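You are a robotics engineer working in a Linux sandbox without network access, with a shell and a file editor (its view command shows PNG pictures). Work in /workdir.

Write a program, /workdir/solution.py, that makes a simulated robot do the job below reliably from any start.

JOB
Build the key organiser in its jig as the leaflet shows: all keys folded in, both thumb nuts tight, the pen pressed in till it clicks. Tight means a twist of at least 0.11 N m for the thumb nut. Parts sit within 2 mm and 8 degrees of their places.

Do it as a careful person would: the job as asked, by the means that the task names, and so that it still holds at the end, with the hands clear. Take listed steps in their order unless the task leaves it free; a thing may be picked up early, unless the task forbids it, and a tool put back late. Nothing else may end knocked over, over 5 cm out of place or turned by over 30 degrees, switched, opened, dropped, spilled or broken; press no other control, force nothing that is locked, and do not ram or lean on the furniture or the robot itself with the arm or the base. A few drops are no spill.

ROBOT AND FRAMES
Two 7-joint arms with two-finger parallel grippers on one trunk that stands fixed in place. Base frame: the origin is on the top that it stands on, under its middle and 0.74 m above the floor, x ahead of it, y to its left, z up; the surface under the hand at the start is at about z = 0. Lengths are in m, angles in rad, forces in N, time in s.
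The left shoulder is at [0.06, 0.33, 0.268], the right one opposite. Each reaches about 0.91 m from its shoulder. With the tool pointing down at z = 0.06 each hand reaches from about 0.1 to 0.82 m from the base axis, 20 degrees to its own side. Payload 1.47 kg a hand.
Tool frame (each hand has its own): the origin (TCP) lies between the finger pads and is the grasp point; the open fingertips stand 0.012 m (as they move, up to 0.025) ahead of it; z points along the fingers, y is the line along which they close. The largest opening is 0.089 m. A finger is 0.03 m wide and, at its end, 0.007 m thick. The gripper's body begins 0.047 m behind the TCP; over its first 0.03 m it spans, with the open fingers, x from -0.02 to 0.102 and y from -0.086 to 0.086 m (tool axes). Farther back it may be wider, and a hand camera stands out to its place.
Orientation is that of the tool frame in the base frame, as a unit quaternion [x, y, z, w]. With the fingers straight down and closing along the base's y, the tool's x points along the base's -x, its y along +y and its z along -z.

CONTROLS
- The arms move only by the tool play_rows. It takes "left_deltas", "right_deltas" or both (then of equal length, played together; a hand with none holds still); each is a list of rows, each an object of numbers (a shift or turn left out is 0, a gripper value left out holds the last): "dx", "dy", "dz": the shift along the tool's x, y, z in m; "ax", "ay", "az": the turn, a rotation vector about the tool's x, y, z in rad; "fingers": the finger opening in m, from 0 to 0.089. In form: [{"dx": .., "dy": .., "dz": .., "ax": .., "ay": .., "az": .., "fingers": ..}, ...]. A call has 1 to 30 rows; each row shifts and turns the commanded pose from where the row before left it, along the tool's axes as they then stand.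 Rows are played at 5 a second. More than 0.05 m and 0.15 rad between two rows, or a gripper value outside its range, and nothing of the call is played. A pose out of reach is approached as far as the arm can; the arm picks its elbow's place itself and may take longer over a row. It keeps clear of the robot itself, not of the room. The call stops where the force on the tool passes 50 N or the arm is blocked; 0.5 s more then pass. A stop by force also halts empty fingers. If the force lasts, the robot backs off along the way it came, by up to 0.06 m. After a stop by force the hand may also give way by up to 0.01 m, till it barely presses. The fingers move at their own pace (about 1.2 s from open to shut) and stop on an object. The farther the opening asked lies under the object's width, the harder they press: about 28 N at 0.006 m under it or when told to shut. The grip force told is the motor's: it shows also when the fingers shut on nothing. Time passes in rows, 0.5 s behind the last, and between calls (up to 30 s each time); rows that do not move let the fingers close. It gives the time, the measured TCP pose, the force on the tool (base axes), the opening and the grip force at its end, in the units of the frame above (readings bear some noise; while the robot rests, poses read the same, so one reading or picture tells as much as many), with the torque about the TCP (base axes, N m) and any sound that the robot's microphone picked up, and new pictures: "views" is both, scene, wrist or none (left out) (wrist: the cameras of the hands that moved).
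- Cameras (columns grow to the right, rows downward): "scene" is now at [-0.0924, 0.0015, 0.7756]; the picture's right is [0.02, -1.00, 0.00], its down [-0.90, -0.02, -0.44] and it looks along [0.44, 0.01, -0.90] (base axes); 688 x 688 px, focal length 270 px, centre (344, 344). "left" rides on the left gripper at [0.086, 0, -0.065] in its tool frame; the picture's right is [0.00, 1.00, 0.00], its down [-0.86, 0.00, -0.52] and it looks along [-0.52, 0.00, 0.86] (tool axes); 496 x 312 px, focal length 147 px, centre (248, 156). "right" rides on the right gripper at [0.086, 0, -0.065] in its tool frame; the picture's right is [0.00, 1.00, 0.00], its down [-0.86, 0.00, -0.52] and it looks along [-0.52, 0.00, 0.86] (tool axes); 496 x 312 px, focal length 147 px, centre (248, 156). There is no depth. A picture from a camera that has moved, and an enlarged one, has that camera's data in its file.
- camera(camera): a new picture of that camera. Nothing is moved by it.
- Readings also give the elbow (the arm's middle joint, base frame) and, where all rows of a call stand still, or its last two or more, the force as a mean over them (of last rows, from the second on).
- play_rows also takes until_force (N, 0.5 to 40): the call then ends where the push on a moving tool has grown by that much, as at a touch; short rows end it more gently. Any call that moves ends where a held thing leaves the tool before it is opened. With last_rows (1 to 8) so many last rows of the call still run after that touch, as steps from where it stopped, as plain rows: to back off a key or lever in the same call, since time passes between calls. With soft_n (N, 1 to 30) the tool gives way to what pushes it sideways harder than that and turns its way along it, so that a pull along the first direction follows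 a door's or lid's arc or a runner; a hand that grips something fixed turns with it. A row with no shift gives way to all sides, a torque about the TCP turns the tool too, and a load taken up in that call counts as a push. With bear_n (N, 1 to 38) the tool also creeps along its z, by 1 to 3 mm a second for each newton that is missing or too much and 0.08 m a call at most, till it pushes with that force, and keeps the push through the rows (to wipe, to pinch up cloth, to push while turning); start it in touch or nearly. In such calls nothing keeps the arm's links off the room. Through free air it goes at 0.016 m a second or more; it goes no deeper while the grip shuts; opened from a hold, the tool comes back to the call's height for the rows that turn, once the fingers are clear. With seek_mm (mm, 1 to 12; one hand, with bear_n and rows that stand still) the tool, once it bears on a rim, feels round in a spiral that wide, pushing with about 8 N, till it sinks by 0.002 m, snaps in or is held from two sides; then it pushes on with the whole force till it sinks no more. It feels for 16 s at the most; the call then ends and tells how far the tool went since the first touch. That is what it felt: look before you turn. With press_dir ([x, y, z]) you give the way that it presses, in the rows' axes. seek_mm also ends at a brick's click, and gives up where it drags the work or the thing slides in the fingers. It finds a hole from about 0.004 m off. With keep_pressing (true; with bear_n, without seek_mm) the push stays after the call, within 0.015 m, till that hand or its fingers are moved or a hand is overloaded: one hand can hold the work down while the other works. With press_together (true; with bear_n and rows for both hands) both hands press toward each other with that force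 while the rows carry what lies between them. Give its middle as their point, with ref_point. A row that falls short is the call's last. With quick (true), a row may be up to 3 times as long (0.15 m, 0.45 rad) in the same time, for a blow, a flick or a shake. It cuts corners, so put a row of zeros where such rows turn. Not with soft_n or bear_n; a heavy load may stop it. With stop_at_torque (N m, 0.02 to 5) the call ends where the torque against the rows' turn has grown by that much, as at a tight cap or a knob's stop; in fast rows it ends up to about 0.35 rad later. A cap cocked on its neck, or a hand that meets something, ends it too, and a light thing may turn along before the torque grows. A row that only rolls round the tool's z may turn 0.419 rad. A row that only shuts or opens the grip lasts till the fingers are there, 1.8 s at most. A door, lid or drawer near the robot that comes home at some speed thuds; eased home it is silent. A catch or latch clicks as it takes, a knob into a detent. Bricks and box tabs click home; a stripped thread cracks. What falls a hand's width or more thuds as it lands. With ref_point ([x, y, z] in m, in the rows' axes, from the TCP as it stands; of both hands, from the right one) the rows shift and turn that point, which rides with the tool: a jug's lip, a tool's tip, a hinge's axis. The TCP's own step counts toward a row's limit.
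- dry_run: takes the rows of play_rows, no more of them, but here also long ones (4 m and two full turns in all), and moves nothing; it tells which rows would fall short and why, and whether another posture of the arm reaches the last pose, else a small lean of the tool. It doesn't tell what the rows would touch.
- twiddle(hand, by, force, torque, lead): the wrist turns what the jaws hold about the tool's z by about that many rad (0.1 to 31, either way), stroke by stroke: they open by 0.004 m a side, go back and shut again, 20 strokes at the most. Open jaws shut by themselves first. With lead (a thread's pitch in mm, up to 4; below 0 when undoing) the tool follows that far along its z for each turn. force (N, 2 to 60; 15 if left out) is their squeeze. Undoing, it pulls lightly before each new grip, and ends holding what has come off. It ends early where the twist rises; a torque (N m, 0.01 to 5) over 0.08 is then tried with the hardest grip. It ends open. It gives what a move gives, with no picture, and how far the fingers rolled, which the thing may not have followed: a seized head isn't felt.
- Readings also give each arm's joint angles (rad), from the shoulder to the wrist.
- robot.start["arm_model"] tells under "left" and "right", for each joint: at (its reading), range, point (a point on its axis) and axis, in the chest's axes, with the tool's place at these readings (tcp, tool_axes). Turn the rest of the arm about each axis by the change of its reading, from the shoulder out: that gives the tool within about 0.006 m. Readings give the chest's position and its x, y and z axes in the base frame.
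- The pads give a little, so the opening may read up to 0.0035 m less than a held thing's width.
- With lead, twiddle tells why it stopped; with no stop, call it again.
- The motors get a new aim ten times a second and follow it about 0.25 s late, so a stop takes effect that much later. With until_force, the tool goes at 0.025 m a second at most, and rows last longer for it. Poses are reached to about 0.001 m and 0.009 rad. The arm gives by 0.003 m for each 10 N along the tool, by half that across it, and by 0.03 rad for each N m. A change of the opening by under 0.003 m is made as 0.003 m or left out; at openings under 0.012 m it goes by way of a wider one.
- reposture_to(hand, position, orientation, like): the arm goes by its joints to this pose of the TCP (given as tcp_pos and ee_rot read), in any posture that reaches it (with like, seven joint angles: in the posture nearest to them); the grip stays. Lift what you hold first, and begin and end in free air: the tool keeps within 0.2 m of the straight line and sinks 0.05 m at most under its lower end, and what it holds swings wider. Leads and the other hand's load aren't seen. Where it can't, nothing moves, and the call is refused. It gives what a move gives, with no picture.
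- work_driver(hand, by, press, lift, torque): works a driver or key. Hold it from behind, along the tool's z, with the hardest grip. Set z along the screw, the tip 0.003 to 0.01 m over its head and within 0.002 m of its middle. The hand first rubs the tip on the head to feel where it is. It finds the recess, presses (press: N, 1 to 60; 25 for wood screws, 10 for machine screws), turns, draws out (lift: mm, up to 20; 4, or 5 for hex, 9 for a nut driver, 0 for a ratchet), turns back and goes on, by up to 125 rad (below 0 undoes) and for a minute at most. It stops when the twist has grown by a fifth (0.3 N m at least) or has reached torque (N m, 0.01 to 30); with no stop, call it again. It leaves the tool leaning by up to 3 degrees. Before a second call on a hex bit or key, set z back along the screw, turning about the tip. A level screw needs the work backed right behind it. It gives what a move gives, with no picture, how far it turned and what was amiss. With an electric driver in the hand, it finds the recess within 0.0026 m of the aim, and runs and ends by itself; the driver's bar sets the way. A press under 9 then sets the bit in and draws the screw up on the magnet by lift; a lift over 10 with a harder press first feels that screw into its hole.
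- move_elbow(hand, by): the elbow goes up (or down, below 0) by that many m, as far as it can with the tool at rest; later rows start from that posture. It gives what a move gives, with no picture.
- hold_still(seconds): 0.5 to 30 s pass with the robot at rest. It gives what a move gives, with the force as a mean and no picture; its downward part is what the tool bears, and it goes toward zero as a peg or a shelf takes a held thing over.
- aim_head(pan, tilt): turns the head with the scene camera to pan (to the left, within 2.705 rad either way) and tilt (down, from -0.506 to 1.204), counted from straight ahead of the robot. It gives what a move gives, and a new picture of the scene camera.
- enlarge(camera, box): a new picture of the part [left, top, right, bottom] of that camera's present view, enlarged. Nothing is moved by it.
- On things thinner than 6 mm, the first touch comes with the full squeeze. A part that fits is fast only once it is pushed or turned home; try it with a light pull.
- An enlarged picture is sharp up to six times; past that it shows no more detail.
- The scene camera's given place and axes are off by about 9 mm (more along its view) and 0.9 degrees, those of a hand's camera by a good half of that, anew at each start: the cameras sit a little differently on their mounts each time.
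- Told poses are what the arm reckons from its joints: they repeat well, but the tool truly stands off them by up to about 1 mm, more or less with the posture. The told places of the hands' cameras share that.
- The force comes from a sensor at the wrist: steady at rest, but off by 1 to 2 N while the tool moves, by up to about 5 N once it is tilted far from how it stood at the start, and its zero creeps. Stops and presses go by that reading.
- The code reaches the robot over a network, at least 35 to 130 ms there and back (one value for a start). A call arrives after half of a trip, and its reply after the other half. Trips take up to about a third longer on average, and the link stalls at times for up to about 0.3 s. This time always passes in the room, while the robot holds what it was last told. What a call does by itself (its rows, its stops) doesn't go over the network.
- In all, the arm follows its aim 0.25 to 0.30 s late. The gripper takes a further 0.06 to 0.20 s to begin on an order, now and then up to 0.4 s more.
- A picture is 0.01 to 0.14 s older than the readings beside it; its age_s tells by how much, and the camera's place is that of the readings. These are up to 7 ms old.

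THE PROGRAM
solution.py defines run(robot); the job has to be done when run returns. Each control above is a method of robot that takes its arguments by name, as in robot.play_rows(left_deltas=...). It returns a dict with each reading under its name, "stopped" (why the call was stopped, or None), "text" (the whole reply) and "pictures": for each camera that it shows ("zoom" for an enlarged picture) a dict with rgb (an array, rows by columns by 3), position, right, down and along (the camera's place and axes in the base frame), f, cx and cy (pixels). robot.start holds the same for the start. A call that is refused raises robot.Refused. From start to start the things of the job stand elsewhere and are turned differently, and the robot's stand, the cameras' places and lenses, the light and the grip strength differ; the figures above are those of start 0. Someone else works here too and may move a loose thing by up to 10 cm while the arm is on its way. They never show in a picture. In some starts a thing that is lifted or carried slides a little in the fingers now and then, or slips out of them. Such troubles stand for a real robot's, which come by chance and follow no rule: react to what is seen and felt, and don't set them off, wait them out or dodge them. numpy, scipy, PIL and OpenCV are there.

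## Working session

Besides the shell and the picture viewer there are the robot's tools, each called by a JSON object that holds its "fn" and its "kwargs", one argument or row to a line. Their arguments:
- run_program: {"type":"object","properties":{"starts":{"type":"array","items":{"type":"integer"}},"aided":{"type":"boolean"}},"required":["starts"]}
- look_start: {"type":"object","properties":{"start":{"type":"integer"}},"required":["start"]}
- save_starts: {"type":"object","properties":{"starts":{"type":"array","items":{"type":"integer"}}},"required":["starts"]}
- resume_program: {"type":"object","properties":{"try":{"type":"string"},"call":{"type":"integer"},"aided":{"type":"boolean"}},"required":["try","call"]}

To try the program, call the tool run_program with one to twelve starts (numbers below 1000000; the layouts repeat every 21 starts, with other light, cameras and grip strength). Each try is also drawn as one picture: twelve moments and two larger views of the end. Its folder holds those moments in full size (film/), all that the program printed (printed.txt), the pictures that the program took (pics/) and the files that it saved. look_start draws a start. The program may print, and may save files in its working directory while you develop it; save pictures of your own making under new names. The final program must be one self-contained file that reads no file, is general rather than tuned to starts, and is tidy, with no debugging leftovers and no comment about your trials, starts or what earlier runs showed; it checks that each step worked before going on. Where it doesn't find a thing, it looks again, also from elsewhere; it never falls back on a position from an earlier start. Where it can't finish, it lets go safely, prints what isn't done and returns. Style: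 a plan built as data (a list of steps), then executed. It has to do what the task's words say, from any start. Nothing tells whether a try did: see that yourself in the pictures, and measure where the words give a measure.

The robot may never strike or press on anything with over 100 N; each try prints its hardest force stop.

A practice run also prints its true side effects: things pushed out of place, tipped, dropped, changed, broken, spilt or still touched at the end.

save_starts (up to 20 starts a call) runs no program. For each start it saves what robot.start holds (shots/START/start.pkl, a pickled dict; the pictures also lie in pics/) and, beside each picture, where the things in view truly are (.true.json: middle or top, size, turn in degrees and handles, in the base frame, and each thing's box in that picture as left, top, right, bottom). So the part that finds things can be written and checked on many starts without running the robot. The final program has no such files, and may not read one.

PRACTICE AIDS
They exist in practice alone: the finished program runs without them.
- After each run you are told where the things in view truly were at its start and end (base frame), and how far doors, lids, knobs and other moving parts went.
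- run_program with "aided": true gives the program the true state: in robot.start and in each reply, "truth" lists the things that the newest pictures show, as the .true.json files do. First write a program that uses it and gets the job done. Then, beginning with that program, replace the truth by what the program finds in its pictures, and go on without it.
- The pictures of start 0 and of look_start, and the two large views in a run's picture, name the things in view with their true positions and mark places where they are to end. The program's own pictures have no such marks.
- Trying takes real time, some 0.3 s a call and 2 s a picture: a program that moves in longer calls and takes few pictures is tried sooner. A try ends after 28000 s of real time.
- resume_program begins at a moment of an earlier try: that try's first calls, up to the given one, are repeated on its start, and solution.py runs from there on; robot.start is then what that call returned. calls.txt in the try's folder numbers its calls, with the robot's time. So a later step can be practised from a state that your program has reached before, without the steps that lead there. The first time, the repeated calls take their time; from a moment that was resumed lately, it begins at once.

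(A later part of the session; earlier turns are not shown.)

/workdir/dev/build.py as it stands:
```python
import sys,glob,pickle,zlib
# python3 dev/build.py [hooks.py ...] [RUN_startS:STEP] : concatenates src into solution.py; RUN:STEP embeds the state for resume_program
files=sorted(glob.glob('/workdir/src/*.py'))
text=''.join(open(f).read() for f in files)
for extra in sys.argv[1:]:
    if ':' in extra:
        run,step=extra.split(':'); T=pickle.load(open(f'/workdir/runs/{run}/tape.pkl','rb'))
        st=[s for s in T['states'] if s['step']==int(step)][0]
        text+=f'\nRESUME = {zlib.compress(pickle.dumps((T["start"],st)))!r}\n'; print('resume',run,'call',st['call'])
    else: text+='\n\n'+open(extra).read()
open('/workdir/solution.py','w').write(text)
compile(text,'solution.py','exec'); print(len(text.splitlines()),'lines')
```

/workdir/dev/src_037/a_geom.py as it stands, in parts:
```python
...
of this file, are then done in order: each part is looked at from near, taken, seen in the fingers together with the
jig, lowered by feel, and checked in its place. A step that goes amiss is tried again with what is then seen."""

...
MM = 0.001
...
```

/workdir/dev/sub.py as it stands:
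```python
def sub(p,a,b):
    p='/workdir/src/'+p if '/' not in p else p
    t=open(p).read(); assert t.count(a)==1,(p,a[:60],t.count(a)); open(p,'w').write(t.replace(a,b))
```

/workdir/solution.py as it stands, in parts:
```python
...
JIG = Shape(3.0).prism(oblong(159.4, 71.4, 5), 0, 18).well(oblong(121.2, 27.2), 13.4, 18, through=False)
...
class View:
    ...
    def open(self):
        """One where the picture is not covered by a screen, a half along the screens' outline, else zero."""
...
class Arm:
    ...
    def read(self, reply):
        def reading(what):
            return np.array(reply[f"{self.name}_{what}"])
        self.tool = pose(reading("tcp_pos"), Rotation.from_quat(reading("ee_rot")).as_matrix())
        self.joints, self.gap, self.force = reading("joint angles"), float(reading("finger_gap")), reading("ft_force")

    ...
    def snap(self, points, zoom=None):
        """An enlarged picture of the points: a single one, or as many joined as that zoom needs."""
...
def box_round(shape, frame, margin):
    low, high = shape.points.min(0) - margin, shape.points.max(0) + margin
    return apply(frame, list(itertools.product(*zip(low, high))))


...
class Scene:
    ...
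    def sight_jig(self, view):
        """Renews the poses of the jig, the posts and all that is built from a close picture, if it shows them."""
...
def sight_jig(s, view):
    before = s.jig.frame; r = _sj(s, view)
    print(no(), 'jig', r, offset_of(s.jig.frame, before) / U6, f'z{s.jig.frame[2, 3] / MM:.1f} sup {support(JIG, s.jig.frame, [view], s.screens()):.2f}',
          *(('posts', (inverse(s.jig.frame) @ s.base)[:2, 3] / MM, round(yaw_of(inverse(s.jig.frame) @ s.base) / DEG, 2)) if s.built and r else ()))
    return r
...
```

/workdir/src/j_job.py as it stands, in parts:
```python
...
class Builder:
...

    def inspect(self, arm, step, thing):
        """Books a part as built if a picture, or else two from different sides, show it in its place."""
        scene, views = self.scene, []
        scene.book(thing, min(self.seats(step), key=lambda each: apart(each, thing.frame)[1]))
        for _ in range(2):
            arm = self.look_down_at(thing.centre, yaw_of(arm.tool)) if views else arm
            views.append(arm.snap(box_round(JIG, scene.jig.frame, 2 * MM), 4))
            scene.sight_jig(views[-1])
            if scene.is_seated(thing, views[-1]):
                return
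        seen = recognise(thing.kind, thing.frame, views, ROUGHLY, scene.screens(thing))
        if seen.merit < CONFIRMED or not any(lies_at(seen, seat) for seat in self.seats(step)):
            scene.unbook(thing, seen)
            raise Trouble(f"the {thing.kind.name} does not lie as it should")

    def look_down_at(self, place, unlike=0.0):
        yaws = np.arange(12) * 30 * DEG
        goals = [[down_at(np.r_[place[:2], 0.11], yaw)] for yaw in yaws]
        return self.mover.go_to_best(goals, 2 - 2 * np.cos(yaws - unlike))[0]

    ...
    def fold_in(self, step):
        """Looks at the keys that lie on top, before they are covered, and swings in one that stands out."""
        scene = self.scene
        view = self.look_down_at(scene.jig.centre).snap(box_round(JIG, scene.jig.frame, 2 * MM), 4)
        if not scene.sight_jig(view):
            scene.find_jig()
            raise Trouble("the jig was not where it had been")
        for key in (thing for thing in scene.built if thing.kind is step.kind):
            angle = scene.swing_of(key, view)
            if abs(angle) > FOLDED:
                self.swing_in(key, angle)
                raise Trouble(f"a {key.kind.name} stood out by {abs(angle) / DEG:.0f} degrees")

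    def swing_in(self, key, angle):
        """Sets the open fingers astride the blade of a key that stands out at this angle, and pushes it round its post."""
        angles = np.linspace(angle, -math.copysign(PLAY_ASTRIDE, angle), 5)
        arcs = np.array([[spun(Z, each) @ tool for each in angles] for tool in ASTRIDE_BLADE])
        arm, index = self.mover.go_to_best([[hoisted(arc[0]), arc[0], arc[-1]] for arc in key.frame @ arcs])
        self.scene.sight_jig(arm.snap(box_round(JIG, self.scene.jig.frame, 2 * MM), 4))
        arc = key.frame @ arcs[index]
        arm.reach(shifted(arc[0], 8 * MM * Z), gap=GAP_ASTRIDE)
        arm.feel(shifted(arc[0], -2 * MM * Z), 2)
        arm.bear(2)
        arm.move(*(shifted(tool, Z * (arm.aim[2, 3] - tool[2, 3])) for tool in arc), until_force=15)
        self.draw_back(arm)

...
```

{"fn": "run_program", "kwargs": {
  "starts": [53,2,5,7,14,16,18,9],
  "aided": true
}}

```text
start 53: the program ran to its end; ended at 1205 s after 655 calls; force stops 0; side effects: none; picture: runs/041_start53/film.png
truly, at the start (base frame, m): key jig middle [0.289, 0.09, 0.009], turned 57.0 degrees; post scale middle [0.193, 0.282, 0.032], turned -128.0 degrees; brass door key middle [0.23, 0.308, 0.017], turned -91.0 degrees; brass door key middle [0.185, 0.307, 0.021], turned -90.0 degrees; steel door key middle [0.222, -0.23, 0.017], turned -94.0 degrees; steel door key middle [0.177, -0.227, 0.017], turned -94.0 degrees; liner plate middle [0.28, 0.28, 0.017], turned -90.0 degrees; spacer ring middle [0.23, 0.232, 0.018], turned -90.0 degrees; spacer ring middle [0.185, 0.232, 0.018], turned -90.0 degrees; pen scale middle [0.32, -0.265, 0.02], turned -94.0 degrees; thumb nut middle [0.197, -0.174, 0.014], turned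 48.0 degrees; thumb nut middle [0.256, -0.354, 0.008], turned 102.0 degrees; mini pen middle [0.281, -0.168, 0.008], turned 90.0 degrees; key organiser leaflet middle [0.495, 0.079, 0.133], turned -86.0 degrees; key organiser parts board middle [0.26, 0.28, 0.009], turned -90.0 degrees; key organiser parts board middle [0.25, -0.26, 0.008], turned -94.0 degrees
truly, at the end (base frame, m): key jig middle [0.289, 0.09, 0.009], turned 57.0 degrees; post scale middle [0.288, 0.09, 0.029], turned -123.0 degrees; brass door key middle [0.306, 0.116, 0.021], turned -121.0 degrees; brass door key middle [0.27, 0.064, 0.021], turned 58.0 degrees; liner plate middle [0.288, 0.09, 0.023], turned -123.0 degrees; spacer ring middle [0.314, 0.129, 0.028], turned -107.0 degrees; spacer ring middle [0.262, 0.05, 0.028], turned -80.0 degrees; pen scale middle [0.288, 0.09, 0.034], turned -123.0 degrees; thumb nut middle [0.263, 0.051, 0.044], turned 31.0 degrees; thumb nut middle [0.314, 0.129, 0.044], turned -154.0 degrees; mini pen middle [0.287, 0.089, 0.04], turned 57.0 degrees; key organiser leaflet middle [0.495, 0.079, 0.133], turned -86.0 degrees; key organiser parts board middle [0.26, 0.28, 0.009], turned -90.0 degrees; key organiser parts board middle [0.25, -0.26, 0.008], turned -94.0 degrees
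END  #651 bore 24 {'seek_mm': 3} [286.7  89.8  63.4] [-0.4 -0.6  1.3] err [ 0.63  0.24 -1.68] t1 y57.0

start 2: the program ran to its end; ended at 1110 s after 611 calls; force stops 0; side effects: none; picture: runs/041_start2/film.png
truly, at the start (base frame, m): key jig middle [0.235, 0.142, 0.009], turned -55.0 degrees; post scale middle [0.257, 0.342, 0.028], turned 91.0 degrees; brass door key middle [0.267, 0.379, 0.014], turned -97.0 degrees; brass door key middle [0.233, 0.38, 0.017], turned -89.0 degrees; steel door key middle [0.282, -0.199, 0.017], turned -90.0 degrees; steel door key middle [0.237, -0.199, 0.017], turned -90.0 degrees; liner plate middle [0.328, 0.353, 0.017], turned -89.0 degrees; spacer ring middle [0.235, 0.304, 0.018], turned -89.0 degrees; pen scale middle [0.382, -0.226, 0.02], turned -90.0 degrees; thumb nut middle [0.198, -0.219, 0.008], turned 70.0 degrees; thumb nut middle [0.389, -0.133, 0.008], turned -100.0 degrees; mini pen middle [0.295, -0.277, 0.011], turned -111.0 degrees; key organiser leaflet middle [0.537, 0.062, 0.133], turned -89.0 degrees; key organiser parts board middle [0.309, 0.353, 0.009], turned -89.0 degrees; key organiser parts board middle [0.312, -0.226, 0.008], turned -90.0 degrees
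truly, at the end (base frame, m): key jig middle [0.234, 0.142, 0.009], turned -54.0 degrees; post scale middle [0.234, 0.141, 0.029], turned 126.0 degrees; brass door key middle [0.253, 0.116, 0.021], turned 125.0 degrees; brass door key middle [0.217, 0.166, 0.021], turned -55.0 degrees; liner plate middle [0.235, 0.141, 0.023], turned 125.0 degrees; spacer ring middle [0.207, 0.179, 0.028], turned -106.0 degrees; pen scale middle [0.234, 0.142, 0.034], turned -54.0 degrees; thumb nut middle [0.262, 0.103, 0.044], turned 118.0 degrees; thumb nut middle [0.207, 0.179, 0.044], turned -85.0 degrees; mini pen middle [0.235, 0.141, 0.04], turned 126.0 degrees; key organiser leaflet middle [0.537, 0.062, 0.133], turned -89.0 degrees; key organiser parts board middle [0.309, 0.353, 0.009], turned -89.0 degrees; key organiser parts board middle [0.312, -0.227, 0.008], turned -90.0 degrees
END  #607 bore 24 {'seek_mm': 3} [234.1 139.9  64.2] [ 0.4 -0.2  1. ] err [-1.21  1.65 -1.38] t0 y126.0

start 5: the program ran to its end; ended at 1201 s after 622 calls; force stops 0; side effects: none; picture: runs/041_start5/film.png
truly, at the start (base frame, m): key jig middle [0.198, -0.065, 0.009], turned -56.0 degrees; post scale middle [0.15, 0.149, 0.023], turned 77.0 degrees; brass door key middle [0.23, 0.208, 0.017], turned -90.0 degrees; brass door key middle [0.185, 0.208, 0.017], turned -90.0 degrees; steel door key middle [0.23, -0.332, 0.017], turned -90.0 degrees; steel door key middle [0.185, -0.332, 0.017], turned -90.0 degrees; liner plate middle [0.28, 0.18, 0.017], turned -90.0 degrees; spacer ring middle [0.23, 0.132, 0.018], turned -90.0 degrees; spacer ring middle [0.179, 0.135, 0.016], turned -98.0 degrees; pen scale middle [0.33, -0.36, 0.02], turned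 -90.0 degrees; thumb nut middle [0.146, -0.382, 0.008], turned -129.0 degrees; thumb nut middle [0.26, -0.438, 0.014], turned -117.0 degrees; mini pen middle [0.28, -0.359, 0.015], turned -90.0 degrees; key organiser leaflet middle [0.51, -0.037, 0.133], turned -88.0 degrees; key organiser parts board middle [0.26, 0.18, 0.009], turned -90.0 degrees; key organiser parts board middle [0.26, -0.36, 0.008], turned -90.0 degrees
truly, at the end (base frame, m): key jig middle [0.198, -0.065, 0.009], turned -56.0 degrees; post scale middle [0.199, -0.065, 0.029], turned 124.0 degrees; brass door key middle [0.216, -0.091, 0.021], turned 126.0 degrees; steel door key middle [0.216, -0.09, 0.025], turned 126.0 degrees; liner plate middle [0.199, -0.064, 0.023], turned -56.0 degrees; spacer ring middle [0.172, -0.026, 0.028], turned -132.0 degrees; pen scale middle [0.199, -0.065, 0.034], turned -56.0 degrees; thumb nut middle [0.225, -0.104, 0.044], turned 62.0 degrees; thumb nut middle [0.172, -0.026, 0.044], turned -158.0 degrees; mini pen middle [0.198, -0.064, 0.04], turned -55.0 degrees; key organiser parts board middle [0.26, 0.18, 0.009], turned -90.0 degrees; key organiser leaflet middle [0.51, -0.037, 0.133], turned -88.0 degrees; key organiser parts board middle [0.26, -0.36, 0.008], turned -90.0 degrees
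END  #618 bore 24 {'seek_mm': 3} [197.  -62.7  66.8] [-0.8 -1.8  0.2] err [-0.98 -0.14  2.32] t0 y-56.0

start 7: the program ran to its end; ended at 1083 s after 560 calls; force stops 0; side effects: none; picture: runs/041_start7/film.png
truly, at the start (base frame, m): key jig middle [0.253, -0.176, 0.009], turned 138.0 degrees; post scale middle [0.339, 0.09, 0.026], turned 175.0 degrees; brass door key middle [0.278, 0.186, 0.017], turned -94.0 degrees; brass door key middle [0.233, 0.189, 0.017], turned -94.0 degrees; steel door key middle [0.262, -0.338, 0.017], turned -94.0 degrees; steel door key middle [0.217, -0.335, 0.017], turned -94.0 degrees; liner plate middle [0.326, 0.153, 0.025], turned -94.0 degrees; spacer ring middle [0.273, 0.11, 0.018], turned -94.0 degrees; pen scale middle [0.36, -0.372, 0.02], turned -94.0 degrees; thumb nut middle [0.257, -0.414, 0.014], turned -94.0 degrees; thumb nut middle [0.204, -0.43, 0.014], turned 107.0 degrees; mini pen middle [0.271, -0.464, 0.007], turned 172.0 degrees; key organiser leaflet middle [0.56, -0.045, 0.133], turned -91.0 degrees; key organiser parts board middle [0.306, 0.156, 0.009], turned -94.0 degrees; key organiser parts board middle [0.29, -0.368, 0.008], turned -94.0 degrees
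truly, at the end (base frame, m): key jig middle [0.253, -0.177, 0.009], turned 138.0 degrees; post scale middle [0.252, -0.177, 0.029], turned 138.0 degrees; liner plate middle [0.253, -0.177, 0.023], turned 138.0 degrees; pen scale middle [0.253, -0.177, 0.034], turned -42.0 degrees; thumb nut middle [0.217, -0.145, 0.044], turned -122.0 degrees; thumb nut middle [0.287, -0.208, 0.044], turned 20.0 degrees; mini pen middle [0.253, -0.178, 0.04], turned 139.0 degrees; key organiser parts board middle [0.29, -0.368, 0.008], turned -94.0 degrees; key organiser parts board middle [0.306, 0.156, 0.009], turned -94.0 degrees; key organiser leaflet middle [0.56, -0.045, 0.133], turned -91.0 degrees
END  #556 bore 24 {'seek_mm': 3} [ 254.7 -178.5   65.2] [ 1.4  0.1 -1.6] err [-0.42  1.22  2.47] t0 y139.0

start 14: the program ran to its end; ended at 1045 s after 569 calls; force stops 0; side effects: none; picture: runs/041_start14/film.png
truly, at the start (base frame, m): key jig middle [0.279, 0.13, 0.009], turned 25.0 degrees; post scale middle [0.277, 0.331, 0.035], turned 134.0 degrees; brass door key middle [0.28, 0.358, 0.017], turned -90.0 degrees; brass door key middle [0.235, 0.358, 0.017], turned -90.0 degrees; steel door key middle [0.282, -0.233, 0.017], turned -89.0 degrees; steel door key middle [0.237, -0.233, 0.017], turned -89.0 degrees; liner plate middle [0.33, 0.33, 0.017], turned -90.0 degrees; spacer ring middle [0.28, 0.282, 0.018], turned -90.0 degrees; spacer ring middle [0.235, 0.282, 0.018], turned -90.0 degrees; pen scale middle [0.382, -0.259, 0.02], turned -89.0 degrees; thumb nut middle [0.224, -0.285, 0.014], turned 179.0 degrees; thumb nut middle [0.25, -0.125, 0.006], turned -178.0 degrees; mini pen middle [0.418, -0.359, 0.007], turned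 -37.0 degrees; key organiser leaflet middle [0.546, 0.0, 0.133], turned -89.0 degrees; key organiser parts board middle [0.31, 0.33, 0.009], turned -90.0 degrees; key organiser parts board middle [0.312, -0.26, 0.008], turned -89.0 degrees
truly, at the end (base frame, m): key jig middle [0.279, 0.13, 0.009], turned 25.0 degrees; post scale middle [0.279, 0.13, 0.029], turned -155.0 degrees; brass door key middle [0.307, 0.143, 0.021], turned -155.0 degrees; brass door key middle [0.251, 0.116, 0.021], turned 24.0 degrees; steel door key middle [0.307, 0.143, 0.025], turned -157.0 degrees; steel door key middle [0.251, 0.116, 0.025], turned 23.0 degrees; liner plate middle [0.279, 0.13, 0.023], turned -155.0 degrees; spacer ring middle [0.322, 0.149, 0.028], turned -85.0 degrees; spacer ring middle [0.236, 0.109, 0.028], turned -67.0 degrees; pen scale middle [0.279, 0.129, 0.034], turned -155.0 degrees; thumb nut middle [0.237, 0.11, 0.044], turned 139.0 degrees; thumb nut middle [0.322, 0.149, 0.044], turned 115.0 degrees; mini pen middle [0.28, 0.129, 0.04], turned -155.0 degrees; key organiser parts board middle [0.31, 0.33, 0.009], turned -90.0 degrees; key organiser parts board middle [0.318, -0.263, 0.008], turned -89.0 degrees; key organiser leaflet middle [0.546, 0.0, 0.133], turned -89.0 degrees
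END  #566 bore 24 {} [279.8 128.3  70.3] [-7.7  5.4 22.8] None

start 16: the program ran to its end; ended at 1006 s after 548 calls; force stops 0; side effects: none; picture: runs/041_start16/film.png
truly, at the start (base frame, m): key jig middle [0.386, 0.1, 0.009], turned 104.0 degrees; post scale middle [0.336, 0.473, 0.025], turned -61.0 degrees; brass door key middle [0.327, 0.413, 0.017], turned -92.0 degrees; brass door key middle [0.282, 0.414, 0.017], turned -92.0 degrees; steel door key middle [0.327, -0.119, 0.017], turned -94.0 degrees; steel door key middle [0.282, -0.116, 0.017], turned -94.0 degrees; liner plate middle [0.376, 0.384, 0.021], turned -92.0 degrees; spacer ring middle [0.324, 0.337, 0.018], turned -92.0 degrees; spacer ring middle [0.279, 0.338, 0.018], turned -92.0 degrees; pen scale middle [0.425, -0.154, 0.02], turned -94.0 degrees; thumb nut middle [0.455, -0.254, 0.006], turned 63.0 degrees; thumb nut middle [0.439, -0.063, 0.01], turned -26.0 degrees; mini pen middle [0.307, -0.224, 0.011], turned 100.0 degrees; key organiser leaflet middle [0.612, 0.047, 0.133], turned -90.0 degrees; key organiser parts board middle [0.356, 0.384, 0.009], turned -92.0 degrees; key organiser parts board middle [0.355, -0.149, 0.008], turned -94.0 degrees
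truly, at the end (base frame, m): key jig middle [0.386, 0.1, 0.009], turned 104.0 degrees; post scale middle [0.386, 0.1, 0.029], turned 104.0 degrees; brass door key middle [0.379, 0.131, 0.021], turned -77.0 degrees; brass door key middle [0.393, 0.069, 0.021], turned 103.0 degrees; steel door key middle [0.379, 0.131, 0.025], turned -77.0 degrees; steel door key middle [0.392, 0.07, 0.025], turned 104.0 degrees; liner plate middle [0.386, 0.1, 0.023], turned 103.0 degrees; spacer ring middle [0.375, 0.146, 0.028], turned -111.0 degrees; spacer ring middle [0.397, 0.055, 0.028], turned -83.0 degrees; pen scale middle [0.386, 0.1, 0.034], turned -76.0 degrees; thumb nut middle [0.397, 0.055, 0.044], turned 5.0 degrees; thumb nut middle [0.374, 0.146, 0.044], turned -163.0 degrees; mini pen middle [0.386, 0.098, 0.04], turned 104.0 degrees; key organiser leaflet middle [0.612, 0.047, 0.133], turned -90.0 degrees; key organiser parts board middle [0.356, -0.156, 0.008], turned -94.0 degrees; key organiser parts board middle [0.356, 0.384, 0.009], turned -92.0 degrees
END  #544 bore 24 {'seek_mm': 3} [385.4  99.1  64.3] [-0.3 -0.9  0.8] err [-0.02  1.17 -0.79] t0 y104.0

start 18: the program ran to its end; ended at 1043 s after 589 calls; force stops 0; side effects: none; picture: runs/041_start18/film.png
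truly, at the start (base frame, m): key jig middle [0.39, 0.131, 0.009], turned -113.0 degrees; post scale middle [0.475, 0.378, 0.023], turned -14.0 degrees; brass door key middle [0.328, 0.41, 0.017], turned -89.0 degrees; brass door key middle [0.283, 0.409, 0.017], turned -89.0 degrees; steel door key middle [0.33, -0.132, 0.017], turned -90.0 degrees; steel door key middle [0.285, -0.132, 0.017], turned -90.0 degrees; liner plate middle [0.378, 0.383, 0.017], turned -89.0 degrees; spacer ring middle [0.33, 0.334, 0.018], turned -89.0 degrees; spacer ring middle [0.285, 0.333, 0.018], turned -89.0 degrees; pen scale middle [0.43, -0.16, 0.02], turned -90.0 degrees; thumb nut middle [0.281, -0.184, 0.014], turned -175.0 degrees; thumb nut middle [0.329, -0.254, 0.008], turned 68.0 degrees; mini pen middle [0.237, -0.096, 0.003], turned 83.0 degrees; key organiser parts board middle [0.358, 0.383, 0.009], turned -89.0 degrees; key organiser leaflet middle [0.581, 0.104, 0.133], turned -89.0 degrees; key organiser parts board middle [0.36, -0.16, 0.008], turned -90.0 degrees
truly, at the end (base frame, m): key jig middle [0.39, 0.131, 0.009], turned -113.0 degrees; post scale middle [0.39, 0.131, 0.029], turned -113.0 degrees; brass door key middle [0.402, 0.16, 0.021], turned -113.0 degrees; brass door key middle [0.378, 0.103, 0.021], turned 68.0 degrees; liner plate middle [0.39, 0.132, 0.023], turned -113.0 degrees; spacer ring middle [0.408, 0.175, 0.028], turned -104.0 degrees; spacer ring middle [0.372, 0.088, 0.028], turned -136.0 degrees; pen scale middle [0.39, 0.132, 0.034], turned -113.0 degrees; thumb nut middle [0.408, 0.175, 0.044], turned 144.0 degrees; thumb nut middle [0.372, 0.088, 0.044], turned 68.0 degrees; mini pen middle [0.39, 0.133, 0.04],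 turned -113.0 degrees; key organiser leaflet middle [0.581, 0.104, 0.133], turned -89.0 degrees; key organiser parts board middle [0.36, -0.16, 0.008], turned -90.0 degrees; key organiser parts board middle [0.358, 0.383, 0.009], turned -89.0 degrees
END  #585 bore 24 {'seek_mm': 3} [390.2 132.7  64.5] [-0.3  1.2  1.9] err [ 0.6   0.08 -2.32] t0 y-113.0

start 9: the program did not end by itself; ended at 487 s after 442 calls; force stops 0; side effects: keykit upper is still touched; picture: runs/041_start9/film.png
truly, at the start (base frame, m): key jig middle [0.222, 0.005, 0.009], turned 61.0 degrees; post scale middle [0.291, 0.412, 0.029], turned -89.0 degrees; brass door key middle [0.276, 0.364, 0.018], turned -89.0 degrees; brass door key middle [0.231, 0.364, 0.017], turned -89.0 degrees; steel door key middle [0.264, -0.19, 0.017], turned -84.0 degrees; steel door key middle [0.219, -0.195, 0.017], turned -84.0 degrees; liner plate middle [0.326, 0.337, 0.017], turned -89.0 degrees; spacer ring middle [0.277, 0.288, 0.018], turned -89.0 degrees; spacer ring middle [0.232, 0.288, 0.018], turned -89.0 degrees; pen scale middle [0.367, -0.208, 0.02], turned -84.0 degrees; thumb nut middle [0.421, -0.217, 0.006], turned 83.0 degrees; thumb nut middle [0.303, -0.283, 0.014], turned 49.0 degrees; mini pen middle [0.394, -0.299, 0.006], turned 179.0 degrees; key organiser leaflet middle [0.539, 0.058, 0.133], turned -87.0 degrees; key organiser parts board middle [0.297, -0.215, 0.008], turned -84.0 degrees; key organiser parts board middle [0.306, 0.337, 0.009], turned -89.0 degrees
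truly, at the end (base frame, m): key jig middle [0.222, 0.005, 0.009], turned 61.0 degrees; post scale middle [0.221, 0.005, 0.029], turned -119.0 degrees; brass door key middle [0.206, -0.022, 0.021], turned 61.0 degrees; brass door key middle [0.236, 0.033, 0.021], turned -119.0 degrees; steel door key middle [0.206, -0.023, 0.026], turned 59.0 degrees; steel door key middle [0.236, 0.032, 0.026], turned -120.0 degrees; liner plate middle [0.221, 0.005, 0.023], turned -119.0 degrees; spacer ring middle [0.198, -0.036, 0.028], turned -106.0 degrees; spacer ring middle [0.244, 0.046, 0.028], turned -60.0 degrees; pen scale middle [0.171, -0.012, 0.069], turned -119.0 degrees; thumb nut middle [0.421, -0.217, 0.006], turned 83.0 degrees; thumb nut middle [0.303, -0.283, 0.014], turned 49.0 degrees; mini pen middle [0.394, -0.299, 0.006], turned 179.0 degrees; key organiser parts board middle [0.297, -0.215, 0.008], turned -84.0 degrees; key organiser parts board middle [0.306, 0.337, 0.009], turned -89.0 degrees; key organiser leaflet middle [0.539, 0.058, 0.133], turned -87.0 degrees
```

```bash
cd /workdir; ls runs/041_start9; tail -12 runs/041_start9/log.txt | cut -c1-220; echo ---; cat runs/041_start9/printed.txt | tail; tail -5 runs/041_start9/calls.txt; free -m; grep -h rss runs/041_*/printed.txt runs/041_*/log.txt; dmesg 2>/dev/null | tail -5; cat /sys/fs/cgroup/memory.events /sys/fs/cgroup/memory.max /sys/fs/cgroup/memory.peak 2>/dev/null
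```

```text
calls.txt
film
film.png
log.txt
pics
printed.txt
solution.py
 #404 jig True [ 0.3  -0.91  0.11  0.1   0.01 -0.01] z0.1 sup 0.76 posts [-0.47 -0.49] -0.01
 #407 bore 2 {} [220.9 -14.4  48.9] [-0.3 -0.4  2.7] None
 #407 arc from gap 15.7 z 24.2 F [-0.3 -0.4  2.7]
 #408 arc to gap 15.7 F [ 1.4 -1.1  3.4] None
a steel key stood out by 14 degrees
 #416 jig True [-0.27  0.86 -0.13 -0.09 -0.03  0.05] z-0.0 sup 0.69 posts [-0.41  0.18] 0.12
 #416 swing steel key -0.8 seat yaw -118.9 like 1.99 at 0: 1.92 err [ 0.14 -0.45 -0.56] t0 y-120.0
 #416 swing steel key -2.0 seat yaw 61.1 like 1.93 at 0: 1.99 err [ 1.28  0.67 -0.56] t0 y59.0
STEP 10
 #418 over right fit cost -0.0 w26 lean0  [ 0.4  -0.23 -0.02  2.72 -0.01  0.65 -1.29]
 #427 confirm right pen sca 3.42 [366, -209, 19] t0 96 err [-0.94 -0.74 -1.04] t0 y-84.0
 #430 closed gap 26.0 bite 6.5 grip-plan [-0.05  0.08  0.53]
---
438 486.4 s enlarge
439 486.5 s enlarge
440 486.5 s enlarge
441 486.6 s enlarge
442 486.7 s enlarge
               total        used        free      shared  buff/cache   available
Mem:            3984         359        3580          13         284        3624
Swap:              0           0           0
rss 510 calls 569 cpu 158 time 1044.7
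rss 614 calls 548 cpu 145 time 1006.4
rss 590 calls 589 cpu 167 time 1043.4
rss 545 calls 611 cpu 176 time 1109.9
rss 589 calls 622 cpu 211 time 1200.7
rss 583 calls 655 cpu 221 time 1205.0
rss 688 calls 560 cpu 169 time 1082.8
```

```bash
cd /workdir; for s in 53 2 5 7 14 16 18 9; do echo "== $s"; grep -v "confirm\| over \|closed\| held \|lies\|seated\|stock\|twiddle\|lowered\|jig True\|bore\|STEP\|arc \|fixtures\|rss\|says" runs/041_start$s/log.txt | sed 's/seat yaw//; s/like.*t0//' | cut -c1-60 | tr '\n' ';' ; echo; done
```

```text
== 53
  #108 reposture_to refused: it found no way there; nothing ; #142 INJECT 9; #155 INJECT -6; #175 swing brass key 7.7  -123.3  y-116.0;a brass key stood out by 8 degrees; #195 swing brass key 1.8  -123.7  y-122.0; #195 swing brass key -6.5  56.3  y50.0;a brass key stood out by 7 degrees; #211 swing brass key 1.7  -123.6  y-121.0; #211 swing brass key 2.0  56.4  y58.0; #379 INJECT -6; #389 INJECT -14; #406 swing steel key -4.7  -122.9  y-128.0;a steel key stood out by 5 degrees; #426 swing steel key -0.8  -123.3  y-124.0; #426 swing steel key -12.8  56.7  y44.0;a steel key stood out by 13 degrees; #443 swing steel key -0.7  -122.7  y-124.0; #443 swing steel key -1.5  57.3  y56.0; #600 laid pen 2.49 [301, -81, 9] t90; #640 handed over;
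== 2
 #133 laid brass k 2.65 [340, 0, 1] t0; #161 INJECT -40; #171 INJECT 25; #187 swing brass key -40.9  -54.8  y-96.0;a brass key stood out by 41 degrees; #203 swing brass key -1.0  -54.4  y-56.0; #203 swing brass key 26.7  125.6  y153.0;a brass key stood out by 27 degrees; #221 swing brass key -1.3  -54.8  y-56.0; #221 swing brass key 1.2  125.2  y126.0; #382 INJECT 25; #393 INJECT 25; #410 swing steel key 24.2  -54.5  y-30.0;a steel key stood out by 24 degrees; #428 swing steel key 0.6  -54.6  y-54.0; #428 swing steel key 24.4  125.4  y150.0;a steel key stood out by 24 degrees; #445 swing steel key 0.7  -54.2  y-54.0; #445 swing steel key 3.0  125.8  y129.0; #531 laid thumb n 2.94 [359, 40, 6] t0; #597 handed over;
== 5
  #34 reposture_to refused: it found no way there; nothing m; #123 INJECT 25; #133 INJECT 40; #151 swing brass key 23.5  -55.9  y-33.0;a brass key stood out by 24 degrees; #169 swing brass key -0.3  -55.8  y-56.0; #169 swing brass key 40.7  124.2  y165.0;a brass key stood out by 41 degrees; #187 swing brass key -0.8  -55.8  y-57.0; #187 swing brass key 2.1  124.2  y126.0;  #221 reposture_to refused: it found no way there; nothing ; #346 INJECT -6; #357 INJECT 6; #373 swing steel key -5.3  -55.7  y-61.0;a steel key stood out by 5 degrees; #391 swing steel key -1.3  -55.3  y-57.0; #391 swing steel key 5.5  124.7  y130.0;a steel key stood out by 5 degrees; #407 swing steel key -1.5  -55.8  y-58.0; #407 swing steel key 1.2  124.2  y125.0;the thumb nut slipped out of the fingers; #547 laid thumb n 2.01 [340, 20, 9] t54;
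== 7
 #118 INJECT 9; #128 INJECT -25; #143 swing brass key 6.5  -42.4  y-36.0;a brass key stood out by 6 degrees; #159 swing brass key -1.5  -42.3  y-44.0; #159 swing brass key -23.6  137.7  y115.0;a brass key stood out by 24 degrees; #173 swing brass key -1.9  -42.3  y-44.0; #173 swing brass key 5.0  137.7  y142.0;a brass key stood out by 5 degrees; #189 swing brass key -2.0  -42.0  y-44.0; #189 swing brass key 1.0  138.0  y139.0; #345 INJECT -40; #355 INJECT 9; #369 swing steel key -39.3  -42.3  y-82.0;a steel key stood out by 39 degrees; #385 swing steel key -0.1  -42.1  y-42.0; #385 swing steel key 7.0  137.9  y145.0;a steel key stood out by 7 degrees; #401 swing steel key 0.5  -42.1  y-42.0; #401 swing steel key 2.2  137.9  y140.0; #492 laid thumb n 2.43 [340, -80, 6] t0;the pen came down on a nut;
== 14
 #132 INJECT 14; #143 INJECT -25; #157 swing brass key 12.0  -155.1  y-143.0;a brass key stood out by 12 degrees; #172 swing brass key 0.0  -155.3  y-155.0; #172 swing brass key -23.8  24.7  y1.0;a brass key stood out by 24 degrees; #187 swing brass key 0.2  -155.2  y-155.0; #187 swing brass key -1.3  24.8  y24.0; #343 INJECT -9; #354 INJECT -40; #369 swing steel key -8.3  -155.3  y-163.0;a steel key stood out by 8 degrees; #385 swing steel key -1.2  -155.3  y-156.0; #385 swing steel key -38.3  24.7  y-13.0;a steel key stood out by 38 degrees; #399 swing steel key -1.4  -155.3  y-156.0; #399 swing steel key -2.0  24.7  y23.0; #545 handed over;
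== 16
 #121 INJECT -9; #131 INJECT 9; #148 swing brass key -8.9  -76.4  y-85.0;a brass key stood out by 9 degrees; #166 swing brass key -1.4  -76.1  y-78.0; #166 swing brass key 10.2  103.9  y114.0;a brass key stood out by 10 degrees; #183 swing brass key -1.2  -76.4  y-78.0; #183 swing brass key 0.9  103.6  y105.0; #334 INJECT 14; #344 INJECT -6; #361 swing steel key 12.1  -76.4  y-64.0;a steel key stood out by 12 degrees; #377 swing steel key 0.0  -76.3  y-76.0; #377 swing steel key -4.8  103.7  y99.0;a steel key stood out by 5 degrees; #395 swing steel key 0.1  -76.3  y-76.0; #395 swing steel key 1.4  103.7  y105.0; #534 handed over;
== 18
 #120 INJECT -6; #130 INJECT -40; #147 swing brass key -4.4  -113.0  y-119.0;a brass key stood out by 4 degrees; #166 swing brass key 2.4  -112.9  y-112.0; #166 swing brass key -36.5  67.1  y30.0;a brass key stood out by 36 degrees; #189 swing brass key 0.8  -112.6  y-112.0; #189 swing brass key 1.3  67.4  y69.0; #343 INJECT 25; #354 INJECT -6; #372 swing steel key 23.9  -112.9  y-89.0;a steel key stood out by 24 degrees; #390 swing steel key -0.0  -112.9  y-113.0; #390 swing steel key -5.1  67.1  y62.0;a steel key stood out by 5 degrees; #407 swing steel key -0.1  -112.8  y-113.0; #407 swing steel key 1.0  67.2  y68.0;the fingers did not close on the thumb nut as they should; #576 handed over;
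== 9
 #131 INJECT 40; #141 INJECT 14; #157 swing brass key 39.6  -118.7  y-79.0;a brass key stood out by 40 degrees; #177 swing brass key 0.6  -119.1  y-119.0; #177 swing brass key 14.4  60.9  y75.0;a brass key stood out by 14 degrees; #193 swing brass key -0.1  -119.2  y-119.0; #193 swing brass key 2.1  60.8  y63.0; #350 INJECT -25; #360 INJECT -14; #377 swing steel key -22.8  -119.3  y-142.0;a steel key stood out by 23 degrees; #397 swing steel key -0.9  -119.0  y-120.0; #397 swing steel key -13.8  61.0  y47.0;a steel key stood out by 14 degrees; #416 swing steel key -0.8  -118.9  y-120.0; #416 swing steel key -2.0  61.1  y59.0;
```

```bash
cd /workdir; awk '/STEP 13/,0' runs/041_start7/log.txt | cut -c1-200; awk '/STEP 12/,/STEP 13/' runs/041_start5/log.txt | cut -c1-200 | head -30
```

```text
STEP 13
 #525 over right fit cost 0.4 w6 lean0 floor [-0.56 -0.57 -0.01  2.98 -0.01  0.73 -0.42]
 #532 confirm right pen 3.18 [269, -464, 6] t0 172 err [-1.98  0.22 -0.52] t0 y172.0
 #535 closed gap 5.9 bite 2.9 grip-plan [-0.1   0.09  0.59]
 #543 held [ 0.9  -0.19 -6.1   2.72  9.4  -0.09] 0.51 gap 5.9 err [ 1.3  -0.83  6.23] t1 y-42.0
 #543 jig True [-0.39 -0.8   0.23  0.03  0.04 -0.01] z0.8 sup 0.81 posts [-0.48  0.72] 0.29
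 #545 lowered to 10.2 of 4.5 F [ 0.5  0.6 -0.9] off [-0.33 -0.18] t=1050.8 err [0.97 0.46 6.69] t7 y-42.0
the pen came down on a nut
 #553 held [ 0.14 -0.08  2.33 -0.75 -1.1  -0.06] 0.63 gap 5.9 err [-0.92  0.78  4.37] t7 y138.0
 #553 jig True [ 0.37  0.22 -0.26 -0.11 -0.1   0.  ] z0.6 sup 0.75 posts [-0.23  0.53] 0.18
 #555 lowered to 6.5 of 4.5 F [ 0.1  0.5 -0.5] off [-0.22 -0.04] t=1064.7 err [-0.88  1.98  3.7 ] t6 y138.0
  #556 play_rows stopped: stopped in row 2 (right hand): it sank and bears again, or is held from two sides; the commanded pose is now t
  #556 play_rows says ['the right tool went since the first touch: [-0.0012, -0.0017, -0.0024]', 'heard: snap']
 #556 bore 24 {'seek_mm': 3} [ 254.7 -178.5   65.2] [ 1.4  0.1 -1.6] err [-0.42  1.22  2.47] t0 y139.0
rss 688 calls 560 cpu 169 time 1082.8
STEP 12
 #508 stock ['pen 2.23 [280, -360, 15] t0']
 #516 stock ['pen 2.61 [279, -359, 15] t0']
 #525 stock ['thumb n 1.87 [408, -165, 10] t90']
 #528 over left lay cost 8.9 w12 lean40  [ 1.15  0.44  0.04  1.96 -1.07  0.76  2.  ]
 #535 confirm left thumb n 2.01 [410, -165, 10] t90 86 err [ 0.96  1.48 -0.32] t90 y177.0
 #538 closed gap 12.1 bite 3.5 grip-plan [-0.51 -0.05 -0.07]
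 #547 laid thumb n 2.01 [340, 20, 9] t54
 #550 over left lay cost 4.7 w20 lean14  [ 0.66  0.04  0.04  2.42  0.38  0.72 -1.86]
 #557 confirm left thumb n 3.07 [334, 13, 6] t0 0 err [-0.32  0.35 -0.15] t0 y102.0
 #559 over left fit cost 0.0 w20 lean0  [ 0.72  0.05  0.14  2.41 -0.01  0.68 -2.27]
 #565 confirm left thumb n 3.23 [333, 14, 6] t0 0 err [-0.57  0.64 -0.19] t0 y102.0
 #568 closed gap 19.5 bite 5.5 grip-plan [ 0.17 -0.09 -0.27]
 #579 held [ 0.27 -0.03  0.02  0.02 -0.35 -2.17] 0.63 gap 19.5 err [-0.67  0.46 -0.81] t0 y106.0
 #579 jig True [ 0.76  0.53 -0.49  0.24 -0.35 -0.22] z-0.6 sup 0.65 posts [-0.49 -0.41] 0.31
 #581 lowered to 5.1 of 7.8 F [-0.6  0.1  0.8] off [0.25 0.32] t=964.4 err [-0.1   0.64  0.2 ] t0 y106.0
 #582 bore 4 {} [ 225.6 -103.4   69.7] [-2.8  2.4  5.2] err [-0.05  0.53  0.2 ] t0 y106.0
  #583 twiddle {'by': 31, 'force': 25, 'torque': 0.16, 'lead': 0.8} 1027.7 [ 223.8 -103.5   68.2] [0.3, -0.5, 0.3] [0.08, 0.06, 0.0] 0.0295 ['fingers rolled: 16.581', 'strokes: 6']
  #585 twiddle {'by': 31, 'force': 25, 'torque': 0.16, 'lead': 0.8} 1091.3 [ 224.4 -103.6   64.4] [0.4, -0.4, 0.1] [0.07, 0.07, 0.0] 0.0295 ['fingers rolled: 16.406', 'strokes: 6']
  #587 twiddle stopped: the twist at the wrist rose to the torque asked for
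  #587 twiddle {'by': 31, 'force': 25, 'torque': 0.16, 'lead': 0.8} 1128.5 [ 224.1 -102.7   66.5] [0.4, -0.1, 0.3] [0.02, 0.08, 0.0] 0.0295 ['fingers rolled: 4.922', 'strokes: 4', 'stopped: the twist 
  #588 twiddle stopped: the twist at the wrist rose to the torque asked for
  #588 twiddle {'by': 1, 'force': 25, 'torque': 0.22, 'lead': 0.8} 1141.8 [ 224.3 -102.6   66.5] [0.4, -0.1, 0.2] [0.02, 0.07, 0.0] 0.0295 ['fingers rolled: 0.017', 'strokes: 2', 'stopped: the twist a
 #594 jig True [-0.45  0.05  0.27 -0.04  0.05 -0.06] z-0.3 sup 0.66 posts [-0.43 -0.08] 0.57
 #594 lies True [0.72 0.77 0.77] [-1.05  0.44  0.29 -0.24 -0.3  -0.  ]
 #594 seated True err [ 0.74 -0.33 -0.73] t0 y62.0
STEP 13
```

```bash
cd /workdir; cat > /tmp/e5.py <<'EOF'
exec(open('/workdir/dev/sub.py').read())
sub('a_geom.py','''jig, lowered by feel, and checked in its place. A step that goes amiss is tried again with what is then seen."""''',
'''jig, lowered by feel, and checked in its place. Keys are looked at once more before they are covered. A step that
goes amiss is tried again with what is then seen."""''')
J='j_job.py'
sub(J,'''    def inspect(self, arm, step, thing):
''','''    def snap_jig(self, arm):
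        return arm.snap(box_round(JIG, self.scene.jig.frame, 2 * MM), 4)

    def inspect(self, arm, step, thing):
''')
sub(J,"views.append(arm.snap(box_round(JIG, scene.jig.frame, 2 * MM), 4))","views.append(self.snap_jig(arm))")
sub(J,"view = self.look_down_at(scene.jig.centre).snap(box_round(JIG, scene.jig.frame, 2 * MM), 4)","view = self.snap_jig(self.look_down_at(scene.jig.centre))")
sub(J,"self.scene.sight_jig(arm.snap(box_round(JIG, self.scene.jig.frame, 2 * MM), 4))","self.scene.sight_jig(self.snap_jig(arm))")
sub(J,'''        """Looks at the keys that lie on top, before they are covered, and swings in one that stands out."""''',
'''        """Looks at the keys that lie on top; one that stands out is swung in, and the look is then repeated."""''')
EOF
python3 /tmp/e5.py; python3 dev/build.py; python3 -m pyflakes solution.py 2>&1 | head; diff dev/final_037.py solution.py | grep '^[<>]' | cut -c1-150; awk 'length>130' solution.py | wc -l; grep -n "open(\|print(" solution.py | cut -c1-120
```

```text
2384 lines
python3.13: No module named pyflakes
< jig, lowered by feel, and checked in its place. A step that goes amiss is tried again with what is then seen."""
> jig, lowered by feel, and checked in its place. Keys are looked at once more before they are covered. A step that
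> goes amiss is tried again with what is then seen."""
> UNDER_LINER = Shape().block(oblong(112, 18), -20, -2)
<         found = [thing for thing in found if thing.merit > POSSIBLE and self.has_room(thing) and not self.is_print(thing, views)]
>         found = [thing for thing in found if thing.merit > POSSIBLE and self.doubts(thing) < 3
>                  and self.has_room(thing) and not self.is_print(thing, views)]
<         lifted = Thing(thing.kind, shifted(thing.frame, MM * Z))
<         return sum(lifted.overlaps(each, -MM) for each in self.built + [self.jig]) < 0.2 and not self.is_built(thing)
>         lifted, points = Thing(thing.kind, shifted(thing.frame, MM * Z)), apply(thing.frame, thing.shape.skin)
>         buried = any(UNDER_LINER.distance(apply(inverse(each.frame), points)).min() < 0
>                      for each in self.built if each.kind is A_LINER)
>         sunk = sum(lifted.overlaps(each, -MM) for each in self.built + [self.jig]) >= 0.2
>         return not (buried or sunk or self.is_built(thing))
<         troubles = sum(span(thing.centre, each.centre) < 10 * MM for each in self.ghosts)
<         return min(thing.merit, 2) + 10 * thing.centre[2] - span(thing.centre, self.jig.centre) - troubles
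>         return min(thing.merit, 2) + 10 * thing.centre[2] - span(thing.centre, self.jig.centre) - self.doubts(thing)
> 
>     def doubts(self, thing):
>         """How often a thing of this kind was doubted at this spot."""
>         return sum(span(thing.centre, each.centre) < 10 * MM for each in self.ghosts if each.kind is thing.kind)
>     def swing_of(self, key, view):
>         """The angle by which the picture shows a built key to be turned about its post."""
>         others, slack = self.screens(key), np.array([0.4 * MM] * 3 + [0.2 * DEG] * 2 + [2 * DEG])
>         fits = [refine(KEY, key.frame @ spun(Z, angle * DEG), [view], (4, 2.5, 1.5, 0.8, 0.6), others, slack=slack)
>                 for angle in range(-60, 61, 3)]
>         merits = [support(KEY, fit, [view], others) for fit in fits]
>         if max(merits) < 0.3:
>             raise Trouble(f"a {key.kind.name} cannot be made out on its post")
>         return yaw_of(inverse(key.frame) @ fits[np.argmax(merits)])
> 
> GAP_ASTRIDE, PLAY_ASTRIDE = 16 * MM, 6 * DEG
> ASTRIDE_BLADE = [pose((31 * MM, 0, fingertip(GAP_ASTRIDE)), way) @ FINGERS_DOWN for way in ACROSS]
< ATTEMPTS = 10
> FOLDED = 4 * DEG
> ATTEMPTS = 14
<         self.scene = Scene(self.arms, self.mover, [step.kind for step in plan])
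>         self.scene = Scene(self.arms, self.mover, [step.kind for step in plan if step.seat is not None])
<                 step.method(self, self.fetch(step), step)
>                 step.method(self, step)
>     def snap_jig(self, arm):
>         return arm.snap(box_round(JIG, self.scene.jig.frame, 2 * MM), 4)
> 
<             views.append(arm.snap(box_round(JIG, scene.jig.frame, 2 * MM), 4))
>             views.append(self.snap_jig(arm))
<     def look_down_at(self, place, unlike):
>     def look_down_at(self, place, unlike=0.0):
<     def drop_in(self, arm, step):
>     def drop_in(self, step):
>         arm = self.fetch(step)
<     def slide_on(self, arm, step):
<         """For parts that go down over the posts; one that lands on a post's top feels round for it."""
>     def slide_on(self, step):
>         """For parts that go down over the posts; one that lands on a post's top feels round for it.
> 
>         The hand eases off before it opens, so that the fingers drag nothing along."""
>         arm = self.fetch(step)
>         arm.move(shifted(arm.tool, 1.5 * MM * Z))
<     def screw_on(self, arm, step):
>     def fold_in(self, step):
>         """Looks at the keys that lie on top; one that stands out is swung in, and the look is then repeated."""
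>         scene = self.scene
>         view = self.snap_jig(self.look_down_at(scene.jig.centre))
>         if not scene.sight_jig(view):
>             scene.find_jig()
>             raise Trouble("the jig was not where it had been")
>         for key in (thing for thing in scene.built if thing.kind is step.kind):
>             angle = scene.swing_of(key, view)
>             if abs(angle) > FOLDED:
>                 self.swing_in(key, angle)
>                 raise Trouble(f"a {key.kind.name} stood out by {abs(angle) / DEG:.0f} degrees")
> 
>     def swing_in(self, key, angle):
>         """Sets the open fingers astride the blade of a key that stands out at this angle, and pushes it round its post."""
>         angles = np.linspace(angle, -math.copysign(PLAY_ASTRIDE, angle), 5)
>         arcs = np.array([[spun(Z, each) @ tool for each in angles] for tool in ASTRIDE_BLADE])
>         arm, index = self.mover.go_to_best([[hoisted(arc[0]), arc[0], arc[-1]] for arc in key.frame @ arcs])
>         self.scene.sight_jig(self.snap_jig(arm))
>         arc = key.frame @ arcs[index]
>         arm.reach(shifted(arc[0], 8 * MM * Z), gap=GAP_ASTRIDE)
>         arm.feel(shifted(arc[0], -2 * MM * Z), 2)
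>         arm.bear(2)
>         arm.move(*(shifted(tool, Z * (arm.aim[2, 3] - tool[2, 3])) for tool in arc), until_force=15)
>         self.draw_back(arm)
> 
>     def screw_on(self, step):
>         arm = self.fetch(step)
<     def press_in(self, arm, step):
>     def press_in(self, step):
>         arm = self.fetch(step)
<     *over_posts("put a brass key on its post, folded in", A_BRASS_KEY, 6.8, (1, -1)),
>     *over_posts("put a brass key on its post", A_BRASS_KEY, 6.8, (1, -1)),
>     Step("have both brass keys folded in", A_BRASS_KEY, None, None, Builder.fold_in),
<     *over_posts("put a steel key on its post, folded in", A_STEEL_KEY, 11.0, (1, -1)),
>     *over_posts("put a steel key on its post", A_STEEL_KEY, 11.0, (1, -1)),
>     Step("have both steel keys folded in", A_STEEL_KEY, None, None, Builder.fold_in),
0
421:    def open(self):
1577:                 and self.has_room(thing) and not self.is_print(thing, views)]
1599:    def is_print(self, thing, views):
1624:                print(f"could not look round {place[:2].round(2)}: {trouble}")
1980:                print(dropped)
1983:                print(trouble)
2176:            print("the jig is not where it was")
2343:                print(trouble)
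2379:            print("done:", left.pop(0).words)
2381:        print(trouble)
2384:        print("NOT DONE:", step.words)
```

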